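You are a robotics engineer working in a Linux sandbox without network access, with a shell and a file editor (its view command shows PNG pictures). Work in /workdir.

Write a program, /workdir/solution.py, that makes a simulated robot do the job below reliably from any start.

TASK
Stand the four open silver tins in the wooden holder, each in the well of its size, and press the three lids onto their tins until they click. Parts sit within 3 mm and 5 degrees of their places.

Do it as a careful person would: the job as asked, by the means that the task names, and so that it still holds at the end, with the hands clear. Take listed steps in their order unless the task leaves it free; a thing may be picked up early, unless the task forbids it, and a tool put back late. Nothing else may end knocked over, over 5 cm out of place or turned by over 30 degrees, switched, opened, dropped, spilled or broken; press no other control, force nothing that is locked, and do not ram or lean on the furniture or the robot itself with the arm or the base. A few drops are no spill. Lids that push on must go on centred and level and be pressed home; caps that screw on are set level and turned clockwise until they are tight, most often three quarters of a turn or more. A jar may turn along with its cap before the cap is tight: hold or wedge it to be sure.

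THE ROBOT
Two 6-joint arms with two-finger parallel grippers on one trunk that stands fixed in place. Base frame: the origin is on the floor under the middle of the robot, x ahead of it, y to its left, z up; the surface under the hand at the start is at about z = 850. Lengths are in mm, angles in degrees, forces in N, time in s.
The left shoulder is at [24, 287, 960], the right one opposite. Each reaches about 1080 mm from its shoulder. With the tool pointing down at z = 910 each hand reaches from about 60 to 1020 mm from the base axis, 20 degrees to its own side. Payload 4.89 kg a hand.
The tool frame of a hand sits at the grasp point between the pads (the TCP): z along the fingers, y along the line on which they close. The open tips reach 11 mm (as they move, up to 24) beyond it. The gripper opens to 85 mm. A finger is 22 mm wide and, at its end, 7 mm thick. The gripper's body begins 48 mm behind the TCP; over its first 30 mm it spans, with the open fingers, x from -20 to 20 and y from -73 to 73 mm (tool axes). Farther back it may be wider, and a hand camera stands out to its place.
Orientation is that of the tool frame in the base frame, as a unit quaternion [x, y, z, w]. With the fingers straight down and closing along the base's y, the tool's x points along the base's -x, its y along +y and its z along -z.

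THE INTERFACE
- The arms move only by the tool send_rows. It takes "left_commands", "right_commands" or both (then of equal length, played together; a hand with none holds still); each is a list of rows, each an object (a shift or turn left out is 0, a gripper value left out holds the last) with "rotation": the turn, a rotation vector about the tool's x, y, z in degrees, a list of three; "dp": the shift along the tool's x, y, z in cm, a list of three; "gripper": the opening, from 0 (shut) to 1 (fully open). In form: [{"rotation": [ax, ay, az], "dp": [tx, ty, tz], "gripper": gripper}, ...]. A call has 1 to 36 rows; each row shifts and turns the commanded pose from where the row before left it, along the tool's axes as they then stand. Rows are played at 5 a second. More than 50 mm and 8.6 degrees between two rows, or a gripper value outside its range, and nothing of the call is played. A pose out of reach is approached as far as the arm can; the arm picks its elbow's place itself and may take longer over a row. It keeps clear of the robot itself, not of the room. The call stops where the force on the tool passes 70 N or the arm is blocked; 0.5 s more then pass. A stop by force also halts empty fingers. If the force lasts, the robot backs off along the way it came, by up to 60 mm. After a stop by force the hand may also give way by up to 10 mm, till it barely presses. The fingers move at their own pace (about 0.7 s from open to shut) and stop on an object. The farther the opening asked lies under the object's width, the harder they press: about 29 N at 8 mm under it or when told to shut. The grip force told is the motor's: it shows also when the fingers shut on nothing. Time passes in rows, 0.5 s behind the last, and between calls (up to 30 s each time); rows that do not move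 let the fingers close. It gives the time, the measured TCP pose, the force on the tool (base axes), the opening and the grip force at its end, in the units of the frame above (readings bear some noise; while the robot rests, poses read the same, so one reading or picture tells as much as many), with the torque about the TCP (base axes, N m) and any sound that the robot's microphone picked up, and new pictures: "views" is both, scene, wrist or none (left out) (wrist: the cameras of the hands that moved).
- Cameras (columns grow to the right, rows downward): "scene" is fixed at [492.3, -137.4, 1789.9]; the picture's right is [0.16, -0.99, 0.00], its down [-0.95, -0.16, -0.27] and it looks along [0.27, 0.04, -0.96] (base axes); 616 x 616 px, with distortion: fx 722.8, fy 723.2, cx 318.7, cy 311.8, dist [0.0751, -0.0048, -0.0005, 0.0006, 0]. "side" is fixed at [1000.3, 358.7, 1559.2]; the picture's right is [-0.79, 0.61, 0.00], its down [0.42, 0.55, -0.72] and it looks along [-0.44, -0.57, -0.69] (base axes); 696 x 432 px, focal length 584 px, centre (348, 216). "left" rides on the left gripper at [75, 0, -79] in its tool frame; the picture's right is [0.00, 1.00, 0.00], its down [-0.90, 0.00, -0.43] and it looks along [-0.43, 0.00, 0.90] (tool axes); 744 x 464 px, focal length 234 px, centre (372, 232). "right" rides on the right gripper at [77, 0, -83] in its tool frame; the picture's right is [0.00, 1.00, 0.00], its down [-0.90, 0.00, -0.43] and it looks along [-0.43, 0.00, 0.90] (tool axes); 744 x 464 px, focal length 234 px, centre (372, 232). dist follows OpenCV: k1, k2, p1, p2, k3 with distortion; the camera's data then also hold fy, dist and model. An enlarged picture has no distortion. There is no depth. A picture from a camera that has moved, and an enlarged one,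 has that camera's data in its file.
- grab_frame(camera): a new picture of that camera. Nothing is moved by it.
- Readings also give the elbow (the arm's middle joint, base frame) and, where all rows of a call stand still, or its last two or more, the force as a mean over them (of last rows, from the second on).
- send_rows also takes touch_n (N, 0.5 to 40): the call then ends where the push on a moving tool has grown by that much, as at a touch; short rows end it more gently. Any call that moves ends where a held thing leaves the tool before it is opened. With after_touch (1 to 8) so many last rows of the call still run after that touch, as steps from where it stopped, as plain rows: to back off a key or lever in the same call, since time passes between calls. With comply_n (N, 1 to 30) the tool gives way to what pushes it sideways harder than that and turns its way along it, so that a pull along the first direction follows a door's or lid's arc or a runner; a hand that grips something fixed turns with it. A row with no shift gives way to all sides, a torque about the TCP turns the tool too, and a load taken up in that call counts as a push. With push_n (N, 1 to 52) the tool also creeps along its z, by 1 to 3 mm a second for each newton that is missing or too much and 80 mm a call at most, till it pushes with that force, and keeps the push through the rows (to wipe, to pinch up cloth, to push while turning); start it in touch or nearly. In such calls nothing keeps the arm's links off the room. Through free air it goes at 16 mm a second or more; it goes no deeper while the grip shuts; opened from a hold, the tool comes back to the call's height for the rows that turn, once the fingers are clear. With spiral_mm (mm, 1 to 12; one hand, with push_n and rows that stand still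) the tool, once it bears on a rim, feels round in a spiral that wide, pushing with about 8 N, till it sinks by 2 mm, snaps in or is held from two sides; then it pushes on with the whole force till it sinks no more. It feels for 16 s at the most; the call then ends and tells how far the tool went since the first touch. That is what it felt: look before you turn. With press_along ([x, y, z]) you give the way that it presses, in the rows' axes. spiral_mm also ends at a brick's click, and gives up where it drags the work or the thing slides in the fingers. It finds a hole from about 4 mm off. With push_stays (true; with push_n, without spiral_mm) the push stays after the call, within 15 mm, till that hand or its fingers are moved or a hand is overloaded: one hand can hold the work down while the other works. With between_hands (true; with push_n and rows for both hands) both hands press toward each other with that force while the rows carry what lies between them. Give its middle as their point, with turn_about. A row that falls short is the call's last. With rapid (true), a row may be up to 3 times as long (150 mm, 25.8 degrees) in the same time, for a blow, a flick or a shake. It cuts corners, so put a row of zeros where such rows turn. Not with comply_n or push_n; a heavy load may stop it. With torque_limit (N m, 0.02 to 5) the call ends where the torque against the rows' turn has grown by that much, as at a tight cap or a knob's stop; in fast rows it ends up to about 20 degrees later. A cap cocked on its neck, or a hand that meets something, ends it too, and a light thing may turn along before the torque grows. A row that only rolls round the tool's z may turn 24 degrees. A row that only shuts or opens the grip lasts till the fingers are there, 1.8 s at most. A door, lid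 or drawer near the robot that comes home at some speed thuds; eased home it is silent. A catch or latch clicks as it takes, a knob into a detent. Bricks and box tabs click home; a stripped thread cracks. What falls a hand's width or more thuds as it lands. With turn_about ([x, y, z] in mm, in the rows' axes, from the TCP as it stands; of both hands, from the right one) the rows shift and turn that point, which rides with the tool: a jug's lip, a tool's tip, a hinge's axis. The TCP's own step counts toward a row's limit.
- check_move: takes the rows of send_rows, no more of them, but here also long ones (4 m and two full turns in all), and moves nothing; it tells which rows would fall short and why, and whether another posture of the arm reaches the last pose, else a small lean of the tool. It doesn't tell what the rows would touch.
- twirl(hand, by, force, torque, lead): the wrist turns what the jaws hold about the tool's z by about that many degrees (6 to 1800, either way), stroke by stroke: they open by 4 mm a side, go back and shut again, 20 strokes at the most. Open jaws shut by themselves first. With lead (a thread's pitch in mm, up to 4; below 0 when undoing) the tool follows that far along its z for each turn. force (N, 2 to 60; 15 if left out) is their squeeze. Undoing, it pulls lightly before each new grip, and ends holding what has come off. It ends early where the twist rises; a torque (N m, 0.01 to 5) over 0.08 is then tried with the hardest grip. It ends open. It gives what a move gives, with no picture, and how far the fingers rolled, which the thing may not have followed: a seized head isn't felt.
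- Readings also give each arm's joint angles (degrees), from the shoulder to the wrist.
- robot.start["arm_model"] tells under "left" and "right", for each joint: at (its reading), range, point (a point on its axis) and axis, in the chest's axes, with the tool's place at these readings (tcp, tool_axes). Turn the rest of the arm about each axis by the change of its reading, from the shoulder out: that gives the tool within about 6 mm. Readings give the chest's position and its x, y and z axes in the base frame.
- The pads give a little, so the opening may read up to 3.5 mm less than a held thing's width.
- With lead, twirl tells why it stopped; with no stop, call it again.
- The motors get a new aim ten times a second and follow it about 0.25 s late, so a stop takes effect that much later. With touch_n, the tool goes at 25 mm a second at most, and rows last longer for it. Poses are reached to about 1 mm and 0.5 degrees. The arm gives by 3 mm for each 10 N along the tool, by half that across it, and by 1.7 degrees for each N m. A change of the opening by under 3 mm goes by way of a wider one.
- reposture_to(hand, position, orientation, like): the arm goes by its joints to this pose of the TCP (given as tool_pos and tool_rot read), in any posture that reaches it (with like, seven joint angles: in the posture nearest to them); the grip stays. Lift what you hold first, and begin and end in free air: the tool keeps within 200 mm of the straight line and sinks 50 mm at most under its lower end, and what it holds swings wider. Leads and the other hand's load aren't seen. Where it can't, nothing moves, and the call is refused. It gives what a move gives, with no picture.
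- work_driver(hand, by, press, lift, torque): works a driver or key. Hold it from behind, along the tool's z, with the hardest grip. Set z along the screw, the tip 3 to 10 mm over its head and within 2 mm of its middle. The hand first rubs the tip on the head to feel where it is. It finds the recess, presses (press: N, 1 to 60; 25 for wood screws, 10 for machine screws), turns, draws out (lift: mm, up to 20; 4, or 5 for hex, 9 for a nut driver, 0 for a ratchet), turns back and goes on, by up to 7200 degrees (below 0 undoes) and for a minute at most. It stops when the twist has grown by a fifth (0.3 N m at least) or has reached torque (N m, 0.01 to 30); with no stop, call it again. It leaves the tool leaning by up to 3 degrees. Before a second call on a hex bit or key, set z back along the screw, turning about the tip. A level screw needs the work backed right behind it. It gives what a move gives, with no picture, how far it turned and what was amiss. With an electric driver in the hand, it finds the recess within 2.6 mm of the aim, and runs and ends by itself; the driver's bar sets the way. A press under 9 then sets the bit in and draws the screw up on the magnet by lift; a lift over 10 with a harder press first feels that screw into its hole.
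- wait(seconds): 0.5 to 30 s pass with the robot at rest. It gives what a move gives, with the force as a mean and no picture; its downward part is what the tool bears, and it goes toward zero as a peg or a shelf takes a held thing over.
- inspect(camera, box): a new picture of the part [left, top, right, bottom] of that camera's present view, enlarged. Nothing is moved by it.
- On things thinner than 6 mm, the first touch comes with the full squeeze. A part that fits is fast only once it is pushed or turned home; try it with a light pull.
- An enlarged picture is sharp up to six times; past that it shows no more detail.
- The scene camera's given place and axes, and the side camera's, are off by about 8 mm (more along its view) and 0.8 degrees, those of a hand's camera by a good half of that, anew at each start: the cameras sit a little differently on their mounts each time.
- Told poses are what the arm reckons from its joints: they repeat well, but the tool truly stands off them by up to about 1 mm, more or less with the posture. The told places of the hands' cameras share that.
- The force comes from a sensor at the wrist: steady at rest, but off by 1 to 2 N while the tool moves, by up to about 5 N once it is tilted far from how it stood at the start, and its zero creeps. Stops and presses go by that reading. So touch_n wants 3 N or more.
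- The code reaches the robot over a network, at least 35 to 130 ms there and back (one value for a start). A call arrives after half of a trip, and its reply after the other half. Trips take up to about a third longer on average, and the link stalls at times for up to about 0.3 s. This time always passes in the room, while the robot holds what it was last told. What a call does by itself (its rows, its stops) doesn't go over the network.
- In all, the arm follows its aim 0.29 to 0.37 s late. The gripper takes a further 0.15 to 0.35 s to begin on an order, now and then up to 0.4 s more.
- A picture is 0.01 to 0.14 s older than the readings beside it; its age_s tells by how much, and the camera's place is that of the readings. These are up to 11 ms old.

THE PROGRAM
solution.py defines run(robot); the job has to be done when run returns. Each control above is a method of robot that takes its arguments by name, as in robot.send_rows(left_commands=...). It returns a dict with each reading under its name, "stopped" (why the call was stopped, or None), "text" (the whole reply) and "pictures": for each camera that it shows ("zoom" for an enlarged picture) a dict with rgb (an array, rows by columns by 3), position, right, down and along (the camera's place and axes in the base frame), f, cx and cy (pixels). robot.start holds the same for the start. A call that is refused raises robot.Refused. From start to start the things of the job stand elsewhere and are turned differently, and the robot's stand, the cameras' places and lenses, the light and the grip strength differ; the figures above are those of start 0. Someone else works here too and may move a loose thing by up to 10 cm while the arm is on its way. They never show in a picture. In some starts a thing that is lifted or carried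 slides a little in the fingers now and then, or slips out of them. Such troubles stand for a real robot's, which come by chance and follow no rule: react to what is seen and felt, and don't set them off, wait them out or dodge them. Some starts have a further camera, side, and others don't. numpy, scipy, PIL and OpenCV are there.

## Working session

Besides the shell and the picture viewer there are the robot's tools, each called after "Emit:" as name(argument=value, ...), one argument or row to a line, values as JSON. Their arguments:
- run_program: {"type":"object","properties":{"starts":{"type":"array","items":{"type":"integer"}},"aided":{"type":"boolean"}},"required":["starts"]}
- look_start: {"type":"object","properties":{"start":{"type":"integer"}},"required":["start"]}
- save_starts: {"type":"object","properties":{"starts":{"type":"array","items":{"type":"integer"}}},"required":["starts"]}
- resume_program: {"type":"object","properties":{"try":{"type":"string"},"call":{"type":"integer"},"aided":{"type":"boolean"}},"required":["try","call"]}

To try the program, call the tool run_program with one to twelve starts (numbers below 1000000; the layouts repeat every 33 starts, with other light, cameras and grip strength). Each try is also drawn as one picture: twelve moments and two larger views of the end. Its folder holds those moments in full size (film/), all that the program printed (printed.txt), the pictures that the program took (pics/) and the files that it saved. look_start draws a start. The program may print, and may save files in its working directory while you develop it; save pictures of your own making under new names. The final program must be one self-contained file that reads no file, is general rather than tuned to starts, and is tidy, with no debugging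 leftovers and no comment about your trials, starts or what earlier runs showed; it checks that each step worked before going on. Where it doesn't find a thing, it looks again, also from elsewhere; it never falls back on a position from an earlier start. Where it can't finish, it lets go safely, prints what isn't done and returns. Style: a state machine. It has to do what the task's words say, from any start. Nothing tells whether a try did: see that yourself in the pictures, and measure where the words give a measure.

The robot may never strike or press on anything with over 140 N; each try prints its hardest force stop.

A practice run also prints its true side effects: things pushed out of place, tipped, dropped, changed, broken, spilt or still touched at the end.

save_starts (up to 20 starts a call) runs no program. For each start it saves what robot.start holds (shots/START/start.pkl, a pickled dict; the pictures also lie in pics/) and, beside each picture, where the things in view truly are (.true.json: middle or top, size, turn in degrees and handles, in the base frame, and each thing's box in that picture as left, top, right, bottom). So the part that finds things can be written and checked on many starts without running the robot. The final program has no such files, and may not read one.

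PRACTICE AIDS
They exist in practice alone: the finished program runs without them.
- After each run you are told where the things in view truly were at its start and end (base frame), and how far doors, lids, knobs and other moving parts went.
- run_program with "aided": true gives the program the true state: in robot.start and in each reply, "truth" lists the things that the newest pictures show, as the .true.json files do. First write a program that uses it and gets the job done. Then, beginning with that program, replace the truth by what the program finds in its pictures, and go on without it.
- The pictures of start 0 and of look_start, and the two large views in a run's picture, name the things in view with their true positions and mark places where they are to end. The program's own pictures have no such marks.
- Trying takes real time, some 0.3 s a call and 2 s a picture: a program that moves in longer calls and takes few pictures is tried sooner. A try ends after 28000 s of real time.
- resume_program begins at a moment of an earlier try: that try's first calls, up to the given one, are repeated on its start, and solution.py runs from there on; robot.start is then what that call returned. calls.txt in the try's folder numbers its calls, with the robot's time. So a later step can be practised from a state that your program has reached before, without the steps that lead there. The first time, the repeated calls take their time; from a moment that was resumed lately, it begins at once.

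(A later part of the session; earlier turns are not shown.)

```bash
cd /workdir && ls -la . src exp runs && cat src/a_vision.py
```

```text
.:
total 48
drwxr-xr-x  8 agent agent 4096 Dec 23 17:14 .
drwxr-xr-x 22 root  root  4096 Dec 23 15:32 ..
drwxr-xr-x  2 agent agent 4096 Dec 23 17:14 exp
-rw-r--r--  1 agent agent  641 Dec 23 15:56 mont.py
drwxr-xr-x  2 agent agent 4096 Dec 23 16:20 pics
drwxr-xr-x 11 agent agent 4096 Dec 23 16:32 runs
drwxr-xr-x 42 agent agent 4096 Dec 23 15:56 shots
-rw-r--r--  1 agent agent 6310 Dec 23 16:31 solution.py
drwxr-xr-x  2 agent agent 4096 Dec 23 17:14 src
drwxr-xr-x  3 agent agent 4096 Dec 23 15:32 start0

exp:
total 60
drwxr-xr-x 2 agent agent 4096 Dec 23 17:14 .
drwxr-xr-x 8 agent agent 4096 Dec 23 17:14 ..
-rw-r--r-- 1 agent agent 1141 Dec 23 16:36 ba.pkl
-rw-r--r-- 1 agent agent 2433 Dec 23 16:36 ba.py
-rw-r--r-- 1 agent agent 4098 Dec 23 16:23 base.py
-rw-r--r-- 1 agent agent 1445 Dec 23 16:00 e1.py
-rw-r--r-- 1 agent agent 3130 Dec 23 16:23 e2.py
-rw-r--r-- 1 agent agent 2212 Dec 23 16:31 e3.py
-rw-r--r-- 1 agent agent  332 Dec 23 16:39 f2.py
-rw-r--r-- 1 agent agent 1949 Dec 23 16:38 fing.pkl
-rw-r--r-- 1 agent agent 5560 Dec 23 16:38 fing.py
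-rw-r--r-- 1 agent agent 1648 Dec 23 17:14 t_vis.py
-rw-r--r-- 1 agent agent 1146 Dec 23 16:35 util.py

runs:
total 44
drwxr-xr-x 11 agent agent 4096 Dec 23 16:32 .
drwxr-xr-x  8 agent agent 4096 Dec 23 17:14 ..
drwxr-xr-x  3 agent agent 4096 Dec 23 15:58 003_start9
drwxr-xr-x  4 agent agent 4096 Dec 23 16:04 004_start9
drwxr-xr-x  4 agent agent 4096 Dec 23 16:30 005_start29
drwxr-xr-x  4 agent agent 4096 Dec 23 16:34 006_start0
drwxr-xr-x  4 agent agent 4096 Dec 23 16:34 006_start14
drwxr-xr-x  4 agent agent 4096 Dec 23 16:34 006_start15
drwxr-xr-x  4 agent agent 4096 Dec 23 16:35 006_start17
drwxr-xr-x  4 agent agent 4096 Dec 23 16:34 006_start22
drwxr-xr-x  4 agent agent 4096 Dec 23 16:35 006_start9

src:
total 24
drwxr-xr-x 2 agent agent  4096 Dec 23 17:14 .
drwxr-xr-x 8 agent agent  4096 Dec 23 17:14 ..
-rw-r--r-- 1 agent agent 13741 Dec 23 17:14 a_vision.py
"""Stand four open tins in their wells in the wooden holder and press the three lids on.

Everything is found with the hand cameras, which are first calibrated on the robot's own fingers.
Lengths are in mm, angles in degrees and forces in N; poses are in the base frame.
"""
import math
from dataclasses import dataclass, field, replace

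import cv2
import numpy as np
from scipy.ndimage import gaussian_filter1d, map_coordinates
from scipy.optimize import least_squares
from scipy.spatial.transform import Rotation

# ---------------------------------------------------------------------------------------------
# The things of the job
# ---------------------------------------------------------------------------------------------

TABLE_Z = 850.0
BOARD_Z = TABLE_Z + 12.0
HOLDER_Z = TABLE_Z + 22.0
WELL_FLOOR_Z = HOLDER_Z - 8.5
HOLDER_HALF = 72.0
WELL_PLAY = 0.9             # a well's radius less its tin's
LID_RISE = 1.0              # a lid that is home stands this far above its tin's rim
BOWL_RADIUS, BOWL_Z = 52.0, BOARD_Z + 56.0
UP = np.array([0.0, 0.0, 1.0])


@dataclass(frozen=True)
class Kind:
    size: str
    is_lid: bool
    radius: float           # where the fingers hold it
    height: float
    face_radius: float      # of the silver disc that it shows from above

    def __str__(self):
        return f"{self.size} {'lid' if self.is_lid else 'tin'}"


TINS = {"large": Kind("large", False, 26.7, 24.0, 26.6), "medium": Kind("medium", False, 20.2, 19.0, 20.0),
        "small": Kind("small", False, 16.7, 21.0, 16.5), "tiny": Kind("tiny", False, 13.4, 21.0, 13.2)}
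LIDS = {"large": Kind("large", True, 28.4, 10.0, 27.4), "small": Kind("small", True, 18.3, 10.0, 17.2),
        "tiny": Kind("tiny", True, 15.0, 10.0, 13.9)}
KINDS = [*TINS.values(), *LIDS.values()]
WELLS = {"large": (36.0, -36.0), "medium": (36.0, 36.0), "small": (-36.0, -36.0), "tiny": (-36.0, 36.0)}


@dataclass
class Part:
    """A tin or lid: its middle, and the axis that points up when it stands the right way."""
    kind: Kind
    centre: np.ndarray
    axis: np.ndarray = field(default_factory=UP.copy)
    misfit: float = 0.0

    @property
    def tilt(self):
        return angle_between(self.axis, UP)

    @property
    def top(self):
        return self.centre + self.axis * self.kind.height / 2

    @property
    def foot(self):
        return self.centre - self.axis * self.kind.height / 2

    @property
    def half_height(self):
        """How far it extends above and below its middle."""
        cos = abs(self.axis[2])
        return self.kind.height / 2 * cos + self.kind.radius * math.sqrt(max(0.0, 1 - cos * cos))

    def outline(self, margin=0.0):
        ring = circle(self.axis, 24) * (self.kind.radius + margin)
        return np.vstack([self.top + self.axis * margin + ring, self.foot - self.axis * margin + ring])

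    def moved(self, rotation, shift):
        return replace(self, centre=rotation @ self.centre + shift, axis=rotation @ self.axis)


@dataclass
class Holder:
    centre: np.ndarray      # of its top face
    yaw: float

    def place(self, xy):
        xy = np.asarray(xy, float)
        return self.centre + np.concatenate([xy, np.zeros(xy.shape[:-1] + (1,))], -1) @ turn(UP, self.yaw).T

    def well(self, size):
        return self.place(WELLS[size])

    def corners(self):
        return self.place(HOLDER_HALF * np.array([[1, 1], [-1, 1], [-1, -1], [1, -1]]))


# ---------------------------------------------------------------------------------------------
# Geometry
# ---------------------------------------------------------------------------------------------

def unit(v):
    return v / np.linalg.norm(v, axis=-1, keepdims=True)


def angle_between(a, b):
    return math.degrees(math.acos(np.clip(unit(a) @ unit(b), -1, 1)))


def turn(axis, degrees):
    return Rotation.from_rotvec(np.asarray(axis, float) * math.radians(degrees)).as_matrix()


def heading(degrees):
    return np.array([math.cos(math.radians(degrees)), math.sin(math.radians(degrees)), 0.0])


def bearing(v):
    return math.degrees(math.atan2(v[1], v[0]))


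def wrap(degrees):
    return (degrees + 180.0) % 360.0 - 180.0


def flat_distance(a, b):
    return math.hypot(a[0] - b[0], a[1] - b[1])


def square_to(axis):
    """Two unit vectors square to an axis (or to each of several axes)."""
    helper = np.where(np.abs(axis[..., 2:]) > 0.9, [0.0, 1.0, 0.0], UP)
    first = unit(np.cross(helper, axis))
    return first, np.cross(axis, first)


def circle(axis, count):
    first, second = square_to(axis)
    angles = np.linspace(0, 2 * np.pi, count, endpoint=False)[:, None]
    return np.cos(angles) * first + np.sin(angles) * second


def lattice(xs, ys, zs):
    return np.stack(np.meshgrid(xs, ys, zs, indexing="ij"), -1).reshape(-1, 3).astype(float)


def disc_kernel(diameter):
    return cv2.getStructuringElement(cv2.MORPH_ELLIPSE, (diameter, diameter))


# ---------------------------------------------------------------------------------------------
# Seeing
# ---------------------------------------------------------------------------------------------

SILVER = 0.33               # the tint of the tins; the table's is 0, the board's about 0.16, the holder's -0.27


class View:
    """A picture with its camera's pose. Its layers are tint (blue over red, against the table's)
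    and light (brightness); both are logarithms, and NaN where the picture is hidden."""

    def __init__(self, picture, origin, axes, table_tint=0.0):
        rgb = cv2.GaussianBlur(picture["rgb"].astype(np.float32), (0, 0), 1.0) + 8.0
        self.tint = np.log(rgb[..., 2] / rgb[..., 0]) - np.float32(table_tint)
        self.light = np.log(rgb.mean(2))
        self.origin, self.axes = origin, axes
        self.focal, self.middle = picture["f"], np.array([picture["cx"], picture["cy"]]) - 0.5

    def pixels(self, points):
        local = (points - self.origin) @ self.axes
        return self.middle + self.focal * local[..., :2] / np.maximum(local[..., 2:], 1.0)

    def sample(self, layer, points):
        px = self.pixels(points)
        return map_coordinates(layer, [px[..., 1], px[..., 0]], order=1, cval=np.nan)

    def sees(self, points):
        return np.isfinite(self.sample(self.tint, np.atleast_2d(points)))

    def hide(self, points):
        """Blank what lies behind the convex body that these points span."""
        mask = np.zeros(self.tint.shape, np.uint8)
        px = np.clip(self.pixels(points), -5000, 5000).round().astype(np.int32)
        cv2.fillConvexPoly(mask, cv2.convexHull(px), 1)
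        self.tint[mask > 0] = self.light[mask > 0] = np.nan

    def onto(self, points, anchor, normal=UP):
        """Slide points along their lines of sight onto a plane."""
        rays = points - self.origin
        return self.origin + rays * (((anchor - self.origin) @ normal) / (rays @ normal))[..., None]

    def edges(self, layer, points, outward, span, least):
        """Near each point, where the layer falls most steeply going outward; and whether that place
        could be seen and whether it has an edge of at least that slope per mm."""
        offsets = np.linspace(-span - 0.5, span + 0.5, 61)
        step = offsets[1] - offsets[0]
        profiles = self.sample(layer, points[:, None] + offsets[None, :, None] * outward[:, None])
        seen = np.isfinite(profiles).all(1)
        slopes = -gaussian_filter1d(np.nan_to_num(profiles), max(1.0, 0.25 / step), axis=1, order=1, mode="nearest")
        rows, best = np.arange(len(points)), slopes[:, 2:-2].argmax(1) + 2
        before, peak, after = slopes[rows, best - 1], slopes[rows, best], slopes[rows, best + 1]
        fine = np.clip(0.5 * (before - after) / np.minimum(before - 2 * peak + after, -1e-9), -1, 1)
        found = points + outward * (offsets[best] + step * fine)[:, None]
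        return found, seen, seen & (peak / step > least)


class Grid:
    """A rectangle of the table, seen from above."""

    def __init__(self, low, high, step):
        self.low, self.step = np.array(low, float), step
        self.xs, self.ys = (np.arange(a, b, step) for a, b in zip(low, high))
        self.shape = len(self.xs), len(self.ys)

    def points(self, z):
        return lattice(self.xs, self.ys, [z]).reshape(*self.shape, 3)

    def cells(self, points):
        index = np.round((points[..., :2] - self.low) / self.step).astype(int)
        return tuple(np.clip(index[..., k], 0, self.shape[k] - 1) for k in (0, 1))

    def mask(self, points):
        """The cells under the convex body that these points span."""
        mask = np.zeros(self.shape, np.uint8)
        corners = np.round((points[:, :2] - self.low) / self.step).astype(np.int32)[:, ::-1]
        cv2.fillConvexPoly(mask, cv2.convexHull(np.ascontiguousarray(corners)), 1)
        return mask > 0


WORK_AREA = Grid((380, -620), (1080, 560), 2.0)


def silver_share(view, grid, z):
    """From above: 0 on the ground around, 1 on bright metal, NaN where hidden."""
    tint = view.sample(view.tint, grid.points(z))
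    hidden = ~np.isfinite(tint)
    filled = cv2.GaussianBlur(np.where(hidden, 0.0, tint).astype(np.float32), (0, 0), 0.6)
    kernel = disc_kernel(int(72 / grid.step) | 1)
    lowest = cv2.erode(np.where(hidden, 1.0, cv2.medianBlur(filled, 5)).astype(np.float32), kernel)
    ground = np.clip(cv2.dilate(np.where(hidden, -1.0, lowest).astype(np.float32), kernel), 0.0, SILVER - 0.13)
    return np.where(hidden, np.nan, (filled - ground) / (SILVER - ground))


def silver_spots(view):
    """The middles (at a tin's height) and radii of the silver patches that could be a tin or lid."""
    z = BOARD_Z + 8
    mask = (np.nan_to_num(silver_share(view, WORK_AREA, z)) > 0.55).astype(np.uint8)
    mask = cv2.morphologyEx(cv2.morphologyEx(mask, cv2.MORPH_CLOSE, disc_kernel(3)), cv2.MORPH_OPEN, disc_kernel(3))
    depth = cv2.distanceTransform(mask, cv2.DIST_L2, 5) * WORK_AREA.step
    points, spots = WORK_AREA.points(z), []
    while depth.max() > 5.0:
        cell = np.unravel_index(depth.argmax(), depth.shape)
        radius = float(depth[cell])
        near = np.linalg.norm(points - points[cell], axis=-1) < 1.3 * radius + 5
        if radius < 35:
            spots.append((points[near & (mask > 0)].mean(0), radius))
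        depth[near] = 0
    return spots


@dataclass
class Disc:
    centre: np.ndarray
    radius: float
    axis: np.ndarray
    share: float            # how much of the outline that is in sight lies on the circle


def fit_disc(views, centre, radius, spans, free="xyr", axis=UP, hinge=None):
    """Fit a circle to the outline of a silver face. Free may name x, y, z, r and t (tilt about hinge)."""
    chosen = ["xyzrt".index(name) for name in free]
    state = np.array([*centre, radius, 0.0])

    def unpack(values):
        full = state.copy()
        full[chosen] = values
        return full[:3], full[3], axis if hinge is None else turn(hinge, full[4]) @ axis

    def misses(values, traces):
        middle, size, normal = unpack(values)
        return np.concatenate([np.linalg.norm(view.onto(points, middle, normal) - middle, axis=1) - size
                               for view, points in traces])

    for span in spans:
        middle, size, normal = unpack(state[chosen])
        outward, traces, in_sight = circle(normal, 72), [], 0
        for view in views:
            found, seen, good = view.edges(view.tint, middle + size * outward, outward, span, 0.02)
            if good.sum() < 24:
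                return None
            traces.append((view, found[good]))
            in_sight += seen.sum()
        fit = least_squares(misses, state[chosen], args=(traces,), loss="cauchy", f_scale=0.15 + 0.08 * span)
        state[chosen] = fit.x
        if not 8 < state[3] < 34 or np.linalg.norm(state[:3] - centre) > 30:
            return None
    tolerance = 0.25 + 0.0015 * np.linalg.norm(views[0].origin - state[:3])
    return Disc(*unpack(state[chosen]), float((np.abs(fit.fun) < tolerance).sum() / in_sight))


def roughness(views, disc):
    """How much the brightness varies along the radius near the edge: large for an open mouth."""
    outward = circle(disc.axis, 48)
    points = disc.centre + outward[:, None] * (disc.radius - np.linspace(1.0, 5.0, 9))[None, :, None]
    spread = np.concatenate([np.ptp(view.sample(view.light, points), axis=1) for view in views])
    return float(np.nanmedian(spread))


def meeting_point(first, a, second, b):
    """Where the lines of sight through a and b come closest, and the gap between them there."""
    u, v = unit(a - first.origin), unit(b - second.origin)
    s, t = np.linalg.lstsq(np.stack([u, -v], 1), second.origin - first.origin, rcond=None)[0]
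    p, q = first.origin + s * u, second.origin + t * v
    return (p + q) / 2, float(np.linalg.norm(p - q))


def silver_things(first, second):
    """Match the silver patches of two views: returns the level discs, and the places of the others."""
    discs, others, partners = [], [], silver_spots(second)
    for a, radius in silver_spots(first):
        matches = [meeting_point(first, a, second, b) for b, _ in partners]
        matches = [(gap, point) for point, gap in matches if gap < 7 and TABLE_Z - 15 < point[2] < TABLE_Z + 65]
        if not matches:
            continue
        point = min(matches, key=lambda match: match[0])[1]
        fits = [fit_disc([first, second], point, start, (5.0, 2.5, 1.5), "xyzr") for start in (radius, radius + 4)]
        disc = max(filter(None, fits), key=lambda fit: fit.share, default=None)
        if disc and disc.share > 0.7:
            if all(flat_distance(disc.centre, other.centre) > 5 for other in discs):
                discs.append(disc)
        else:
            others.append(point)
    return discs, others
```

```bash
cd /workdir && cat exp/base.py exp/util.py exp/fing.py exp/t_vis.py exp/e3.py
```

```text
import numpy as np, cv2, pickle, math
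from scipy.spatial.transform import Rotation as Rot
np.set_printoptions(precision=2,suppress=True,linewidth=160)
DOWN=np.diag([-1.,1,-1])
def orient(yaw=0,lean=0):
    return Rot.from_euler('z',yaw,degrees=True).as_matrix()@Rot.from_euler('y',-lean,degrees=True).as_matrix()@DOWN
def tip(w): return float(np.interp(w,[0,15,28,36,45,57,70,85],[24.1,24.6,24.1,23.2,22,19.8,16.4,11]))
class X:
    def __init__(s,robot):
        s.r=robot; s.last=robot.start; s.log=[]
        s.truth={t['name']:t for t in robot.start.get('truth',[])}
        s.cmd={h:s.pose(h) for h in('left','right')}
    def up(s,res):
        if 'left_tool_pos' in res or 'right_tool_pos' in res:
            s.last={**s.last,**res}
        for t in res.get('truth',[]) or []: s.truth[t['name']]=t
        return res
    def pose(s,h):
        return np.array(s.last[h+'_tool_pos'],float),Rot.from_quat(s.last[h+'_tool_rot']).as_matrix()
    def rows(s,h,p,R=None,g=None,step=40,astep=8,hold=0):
        p0,R0=s.cmd[h]
        if R is None:R=R0
        p=np.array(p,float)
        rv=Rot.from_matrix(R0.T@R).as_rotvec()
        n=max(1,math.ceil(np.linalg.norm(p-p0)/step),math.ceil(np.degrees(np.linalg.norm(rv))/astep))
        rows=[]
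        for i in range(n):
            Ri=R0@Rot.from_rotvec(rv*i/n).as_matrix()
            row={'dp':list(Ri.T@(p-p0)/n/10),'rotation':list(np.degrees(rv/n))}
            if g is not None: row['gripper']=g/85
            rows.append(row)
        rows+=[{'dp':[0,0,0]}]*hold
        return rows
    def extra(s,res):
        return [l for l in res['text'].split('\n') if not l.startswith(('left_','right_','clock','chest','right joints','left joints','truth','pictures'))]
    def move(s,h,p,R=None,g=None,step=40,astep=8,hold=0,quiet=False,**kw):
        p=np.array(p,float); p0,R0=s.cmd[h]
        if R is None: R=R0
        res=s.up(s.r.send_rows(**{h+'_commands':s.rows(h,p,R,g,step,astep,hold)},**kw))
        q,Q=s.pose(h)
        s.cmd[h]=(p,R)
        if res['stopped'] and np.linalg.norm(p-p0)>0:
            d=(p-p0)/np.linalg.norm(p-p0); s.cmd[h]=(p0+d*((q-p0)@d),R)
        if not quiet or res['stopped']: print('move',h,np.array(p),'err',q-p,'rot',np.degrees(Rot.from_matrix(R.T@Q).as_rotvec()),'F',res[h+'_ft_force'],'w',res[h+'_width'],'t',res['clock'],[e[:300] for e in s.extra(res)])
        return res
    def push(s,h,n=3,**kw):
        res=s.up(s.r.send_rows(**{h+'_commands':[{'dp':[0,0,0]}]*n},**kw))
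        q,Q=s.pose(h)
        print('push',kw,q,'moved',q-s.cmd[h][0],'F',res[h+'_ft_force'],'T',res[h+'_ft_torque'],'w',res[h+'_width'],'t',res['clock'],s.extra(res),[k for k in res if not k.startswith(('left','right','chest'))])
        s.cmd[h]=(q,s.cmd[h][1])
        return res
    def grip(s,h,g,n=1):
        res=s.up(s.r.send_rows(**{h+'_commands':[{'gripper':g/85}]*n}))
        print('grip',g,'w',res[h+'_width'],'f',res[h+'_gripper_force'],'t',res['clock'],'F',res[h+'_ft_force'],s.extra(res))
        return res
    def keep(s,tag,h,pic):
        s.log.append(dict(tag=tag,hand=h,pic=pic,read={k:v for k,v in s.last.items() if k.startswith(h+'_')},truth=dict(s.truth)))
    def frame(s,cam,tag=''):
        res=s.up(s.r.grab_frame(camera=cam)); pic=res['pictures'][cam]; s.keep(tag,cam,pic); return pic
    def zoom(s,cam,box,tag=''):
        res=s.up(s.r.inspect(camera=cam,box=[int(b) for b in box])); pic=res['pictures']['zoom']; s.keep(tag,cam,pic); return pic
    def cam(s,h):
        p,R=s.pose(h); c={'left':[75,0,-79],'right':[77,0,-83]}[h]
        return dict(position=p+R@c,right=R@[0,1,0],down=R@[-.9017,0,-.4324],along=R@[-.4324,0,.9017],f=234.1,cx=372,cy=232)
    def at(s,h,P,half=80,tag=''):
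        u=proj(s.cam(h),P); k=464/744
        u=np.clip(u,[half,half*k],[744-half,464-half*k])
        return s.zoom(h,[u[0]-half,u[1]-half*k,u[0]+half,u[1]+half*k],tag)
    def save(s): pickle.dump(s.log,open('log.pkl','wb'))
def proj(pic,P):
    d=np.asarray(P,float)-pic['position']
    z=d@pic['along']
    return np.stack([pic['cx']+pic['f']*(d@pic['right'])/z,pic['cy']+pic['f']*(d@pic['down'])/z],-1)
import numpy as np,cv2,pickle,json,glob
np.set_printoptions(precision=2,suppress=True,linewidth=170)
def proj(pic,P):
    d=np.asarray(P,float)-pic['position']; z=d@pic['along']
    return np.stack([pic['cx']+pic['f']*(d@pic['right'])/z,pic['cy']+pic['f']*(d@pic['down'])/z],-1)
def rect(pic,z,x0,x1,y0,y1,s):
    xs=np.arange(x1,x0,-s);ys=np.arange(y1,y0,-s)
    X,Y=np.meshgrid(xs,ys,indexing='ij')
    u=proj(pic,np.stack([X,Y,np.full(X.shape,z)],-1)).astype(np.float32)-0.5
    return cv2.remap(pic['rgb'],u[...,0],u[...,1],cv2.INTER_LINEAR)
def logs(pat='runs/006_start*'):
    return {int(d.split('start')[1]):pickle.load(open(d+'/log.pkl','rb')) for d in sorted(glob.glob(pat))}
def get(L,t,h=None): return [l for l in L if l['tag']==t and (h is None or l['hand']==h)]
def sheet(ims,cols,name='pics/a.png',scale=1):
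    ims=[i if i.ndim==3 else np.dstack([i]*3) for i in ims]
    if scale!=1: ims=[cv2.resize(i,None,fx=scale,fy=scale,interpolation=cv2.INTER_AREA) for i in ims]
    while len(ims)%cols: ims.append(np.zeros_like(ims[0]))
    cv2.imwrite(name,np.vstack([np.hstack(ims[i:i+cols]) for i in range(0,len(ims),cols)])[...,::-1])
import sys; sys.path.insert(0,'exp')
from ba import *
NOM={'left':np.array([75,0,-79.]),'right':np.array([77,0,-83.])}
def tool(l):
    h=l['hand']; return np.array(l['read'][h+'_tool_pos']),Rot.from_quat(l['read'][h+'_tool_rot']).as_matrix()
A=logs()
# nominal mount
M={}
for h in NOM:
    ts=[];rs=[]
    for s,L in A.items():
        t=[(tool(l)[1].T@(l['pic']['position']-tool(l)[0])) for l in L if l['hand']==h]; r=[tool(l)[1].T@camR(l['pic']) for l in L if l['hand']==h]
        ts+=t;rs+=r
    M[h]=(np.mean(ts,0),Rot.from_matrix(rs).mean().as_matrix())
MODE=sys.argv[1] if len(sys.argv)>1 else 'quat'
for s,L in A.items():
    for l in L:
        h=l['hand']; p=l['pic']; P,R=tool(l); t,Rc=M[h]
        if MODE=='axes':
            r=Rot.from_matrix([tool(k)[1].T@camR(k['pic']) for k in L if k['hand']==h and 'done' not in k['pic']] if ('m',s,h) not in M else [M['m',s,h]]).mean().as_matrix(); M['m',s,h]=r
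            R=camR(p)@r.T
        C=R@Rc; p.update(position=P+R@t,right=C[:,0],down=C[:,1],along=C[:,2],done=1)
def segs(G):
    xa,za,yi,xi,zt,yo=G
    S=[]
    for s in(-1,1):
        S+=[([xa,s*44,za],[xa,s*48.5,za],[0,0,1]),([xi,s*yi,5],[xi,s*yi,-22],[0,-s,0]),([6,s*yi,zt],[-6,s*yi,zt],[0,-s,0]),([11,s*yo,6.5],[11,s*yo,2],[0,s,0])]
    return [tuple(np.array(x,float) for x in q) for q in S]
def cam(h,v,p):
    t,R=M[h]; R2=R@Rot.from_rotvec(v[3:6]/100).as_matrix()
    return dict(position=t+R@v[:3],right=R2[:,0],down=R2[:,1],along=R2[:,2],f=p['f'],cx=p['cx'],cy=p['cy'])
def edges(p,c,G,span):
    g=cv2.GaussianBlur(p['rgb'].astype(np.float32).mean(2),(0,0),1); out=[]
    for a,b,n in segs(G):
        P=a+np.linspace(0,1,16)[:,None]*(b-a); u=proj(c,P); d=u[-1]-u[0]; m=np.array([d[1],-d[0]])/np.hypot(*d)
        m*=np.sign(m@(proj(c,a+n)-u[0])); t=np.arange(-span,span,.25)
        U=u[:,None]+t[None,:,None]*m; pr=map_coordinates(g,[U[...,1]-.5,U[...,0]-.5],order=1,cval=np.nan)
        gr=gaussian_filter1d(pr,2,axis=1,order=1); ok=np.isfinite(gr).all(1); gr=np.nan_to_num(gr); k=gr.argmax(1)
        out.append((u+t[k][:,None]*m)[ok&(gr.max(1)>1)])
    return out
def fres(c,G,E):
    o=[]
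    for (a,b,n),e in zip(segs(G),E):
        u,w=proj(c,a),proj(c,b); d=w-u; m=np.array([d[1],-d[0]])/np.hypot(*d); o.append((e-u)@m)
    return np.concatenate(o)
def tips(p):
    g=cv2.GaussianBlur(p['rgb'].astype(np.float32).mean(2),(0,0),1.5); m=(g<.62*np.median(g[:150])).astype(np.uint8)
    m=cv2.morphologyEx(m,cv2.MORPH_OPEN,np.ones((9,9))); out=[]
    for x0 in(0,372):
        k=m[:,x0:x0+372]; r=np.argmax(k.sum(1)>20); out.append([x0+np.nonzero(k[r+2])[0].mean(),r])
    return np.array(out)
G0=np.array([10,10,42.5,-11,11,50.])
def fcal(h,p,G,rot=True):
    T=tips(p)
    v=least_squares(lambda v:(proj(cam(h,np.r_[v,0,0,0],p),[[G[0],-46,G[1]],[G[0],46,G[1]]])-T).ravel(),[0,0,0]).x; v=np.r_[v,0,0,0]
    for span in(10,5):
        E=edges(p,cam(h,v,p),G,span)
        v=least_squares(lambda v:np.r_[fres(cam(h,v,p),G,E)/.6,v[3:]/(.8 if rot else .001)],v,loss='soft_l1').x
    return v,E
def lidobs(L,h,v):
    obs=[]
    for l in L:
        if l['hand']!=h or not(l['tag']=='ba' or 'lid' in l['tag'] or l['tag'].startswith('survey') and l['tag']!='surveyfull'): continue
        p0=l['pic']; R=camR(p0); R2=R@Rot.from_rotvec(v[3:6]/100).as_matrix()
        p=dict(p0,position=p0['position']+R@v[:3],right=R2[:,0],down=R2[:,1],along=R2[:,2]); g=chroma(p['rgb'])
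        for j,n in enumerate(['tiny silver lid','small silver lid','large silver lid']):
            t=l['truth'][n]; c=np.array(t['centre'])+[0,0,5]; r=t['size'][0]/2-1.2
            u=proj(p,c)
            if not(60<u[0]<684 and 50<u[1]<410): continue
            for span in (5,3,1.5):
                P=trace(p,g,c,r,span)
                if len(P)<60: break
                c,r,e=cfit(P,c,r)
            else:
                if (e<.4).sum()<64: continue
                P=P[e<.4][::3]; d=(P-p['position'])@camR(p); d/=np.linalg.norm(d,axis=1)[:,None]
                obs.append((p0,d,j,np.array(t['centre'])+[0,0,5]))
    return obs
def lres(v,X,rad,obs):
    out=[]
    for p,d,j,_ in obs:
        R=camR(p); o=p['position']+R@v[:3]; D=d@(R@Rot.from_rotvec(v[3:6]/100).as_matrix()).T
        Q=o+D*((X[6]-o[2])/D[:,2])[:,None]
        out.append(np.hypot(Q[:,0]-X[2*j],Q[:,1]-X[2*j+1])-rad[j])
    return np.concatenate(out)
if __name__=='__main__':
    D=[]
    for s,L in A.items():
        for h in NOM:
            p=get(L,'finger85',h)[0]['pic']; v,E=fcal(h,p,G0,False); obs=lidobs(L,h,v)
            X=np.r_[np.concatenate([L[0]['truth'][n+' silver lid']['centre'][:2] for n in('tiny','small','large')]),860]
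            D.append((s,h,p,E,obs,v,X))
    def res(w):
        G=w[:6]; rad=w[6:9]; o=[(G-G0)/[1,2,1,1,2,2]]
        for i,(s,h,p,E,obs,_,X0) in enumerate(D):
            v=w[9+13*i:15+13*i]; X=w[15+13*i:22+13*i]
            o+=[fres(cam(h,v,p),G,E)/.6,lres(v,X,rad,obs)/.4,v[3:]/.8,(X-X0)/1]
        return np.concatenate(o)
    w=np.concatenate([G0,[13.8,17,27.3]]+[np.r_[d[5],d[6]] for d in D])
    w=least_squares(res,w,loss='soft_l1',max_nfev=15,x_scale='jac').x; G=w[:6]
    print('G',G,'rad',w[6:9])
    for i,(s,h,p,E,obs,_,X0) in enumerate(D):
        v=w[9+13*i:15+13*i]; X=w[15+13*i:22+13*i]; v2,E2=fcal(h,p,G)
        f=lambda X:np.r_[lres(v2,X,w[6:9],obs),(X-X0)*.01]; X2=least_squares(f,X0).x
        print(s,h,len(obs),'v',v,'frms %.2f lrms %.2f'%(fres(cam(h,v,p),G,E).std(),lres(v,X,w[6:9],obs).std()),'| finger only dv',v2-v,'lrms %.2f'%lres(v2,X2,w[6:9],obs).std(),X2-X0)
    pickle.dump((M,G),open('exp/fing.pkl','wb'))
import sys; sys.path.insert(0,'exp'); sys.path.insert(0,'src')
from a_vision import *
import fing
from util import logs,get,sheet
import pickle,time
A=fing.A; G=np.array([9.3,10.1,43.2,-11.6,11.75,49.56]); CAL={}
def tip(w): return float(np.interp(w,[0,15,28,36,45,57,70,85],[24.1,24.6,24.1,23.2,22,19.8,16.4,11]))
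def view(s,l):
    h=l['hand']
    if (s,h) not in CAL:
        p=get(A[s],'finger85',h)[0]['pic']; v,_=fing.fcal(h,p,G); c=fing.cam(h,v,p)
        CAL[s,h]=(c['position'],fing.camR(c),np.median(fing.chroma(p['rgb'])[:200]))
    t,Rc,t0=CAL[s,h]; P,R=fing.tool(l); V=View(l['pic'],P+R@t,R@Rc,t0); w=l['read'][h+'_width']
    for sg in(-1,1):
        V.hide(P+np.vstack([lattice([-12,12],sg*(w/2+np.array([0,8])),[tip(w)+.5,-30]),lattice([-9,9],[sg*(w/2+15)],[tip(w)-7,-30])])@R.T)
        V.hide(P+lattice([-20,20],sg*np.array([w/2+5,75]),[tip(w)-30,-60])@R.T)
    return V
def truth(l,c):
    ts=[t for n,t in l['truth'].items() if 'size' in t]
    t=min(ts,key=lambda t:flat_distance(t['centre'],c)); return t if flat_distance(t['centre'],c)<15 else None
if __name__=='__main__':
  for s,L in A.items():
    for h in('right','left'):
        a,b=get(L,'survey0',h)[0],get(L,'survey1',h)[0]; V=[view(s,a),view(s,b)]; t0=time.time()
        D,O=silver_things(*V); print(s,h,'%.1fs'%(time.time()-t0),'others',[(o.round().tolist(),(truth(b,o) or {}).get('name')) for o in O])
        for d in D:
            t=truth(b,d.centre)
            print('    ',t['name'].replace('silver ','') if t else ('??',d.centre), d.centre-[*t['centre'][:2],t['foot_top_z'][1]] if t else '','r %.2f sh %.2f rough %.2f'%(d.radius,d.share,roughness(V,d)))
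def need(h,P,emin=18):
    base={'left':420,'right':-420}[h]
    L=np.sqrt(425**2+392**2+2*425*392*np.cos(np.radians(emin)))
    r=np.sqrt((P[0]-60)**2+(P[1]-base)**2-127**2)
    az=np.degrees(np.arctan2(P[1]-base,P[0]-60))+np.sign(base)*np.degrees(np.arctan2(127,r))
    for t in range(0,50):
        a=np.radians(t)
        if np.hypot(r-100*np.cos(a)-242*np.sin(a),P[2]-100*np.sin(a)+242*np.cos(a)-960)<=L: return t,az
    return 99,az
def run(robot):
    x=X(robot)
    try: main(x)
    finally: x.save()
def main(x):
    T=dict(x.truth)
    for h,sg in (('right',-1),('left',1)):
        x.move(h,[520,sg*250,1080],orient(),hold=2,quiet=True)
    for h,sg in (('right',-1),('left',1)):
        x.move(h,[560,sg*200,1000],orient(),hold=2,quiet=True)
        for g in (85,42,8):
            x.grip(h,g,3); x.at(h,[0,0,0]@x.pose(h)[1].T+x.pose(h)[0]+[0,0,-8],{85:150,42:100,8:62}[g],f'finger{g}')
        for k,(px,py) in enumerate([(760,sg*150-20),(760,sg*70-20)]):
            x.move(h,[px,py,1100],orient(0,8),g=85,hold=2,quiet=True)
            x.zoom(h,[372-200,30,372+200,280],f'survey{k}')
            if k==0: x.frame(h,'surveyfull')
        T.update(x.truth)
        # multi-view
        n='tiny silver lid' if h=='right' else 'large silver lid'
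        c=np.array(T[n]['centre'])+[0,0,5]
        for yaw,lean,d in [(0,0,70),(75,0,70),(-75,0,70),(0,20,110),(0,-20,90),(0,0,150)]:
            R=orient(yaw,lean); P=c-R[:,2]*d
            x.move(h,P,R,hold=4,quiet=True); x.at(h,c,110,'ba')
        names=[k for k in T if 'silver' in k and ('tin' in k.split())==(h=='right')]
        H=np.array(T['pick-up magnet']['centre'])+[135,-125,0]
        pts=[(k,np.array(T[k]['centre'])) for k in names]
        pts+=[('holder',H)]
        for k,c in pts:
            c=np.array([c[0],c[1],T[k]['foot_top_z'][1] if k in T else 872])
            lean,az=need(h,c+[0,0,120])
            if lean>30: continue
            R=orient(az if lean else 0,lean)
            for d,half in ((135,190),(65,80 if k!='holder' else 170)):
                x.move(h,c-R[:,2]*d,R,hold=2,quiet=True); x.at(h,c,half,f'{k} {d}')
            x.move(h,c-R[:,2]*135,R,quiet=True)
        x.move(h,[520,sg*250,1080],orient(),quiet=True)
```

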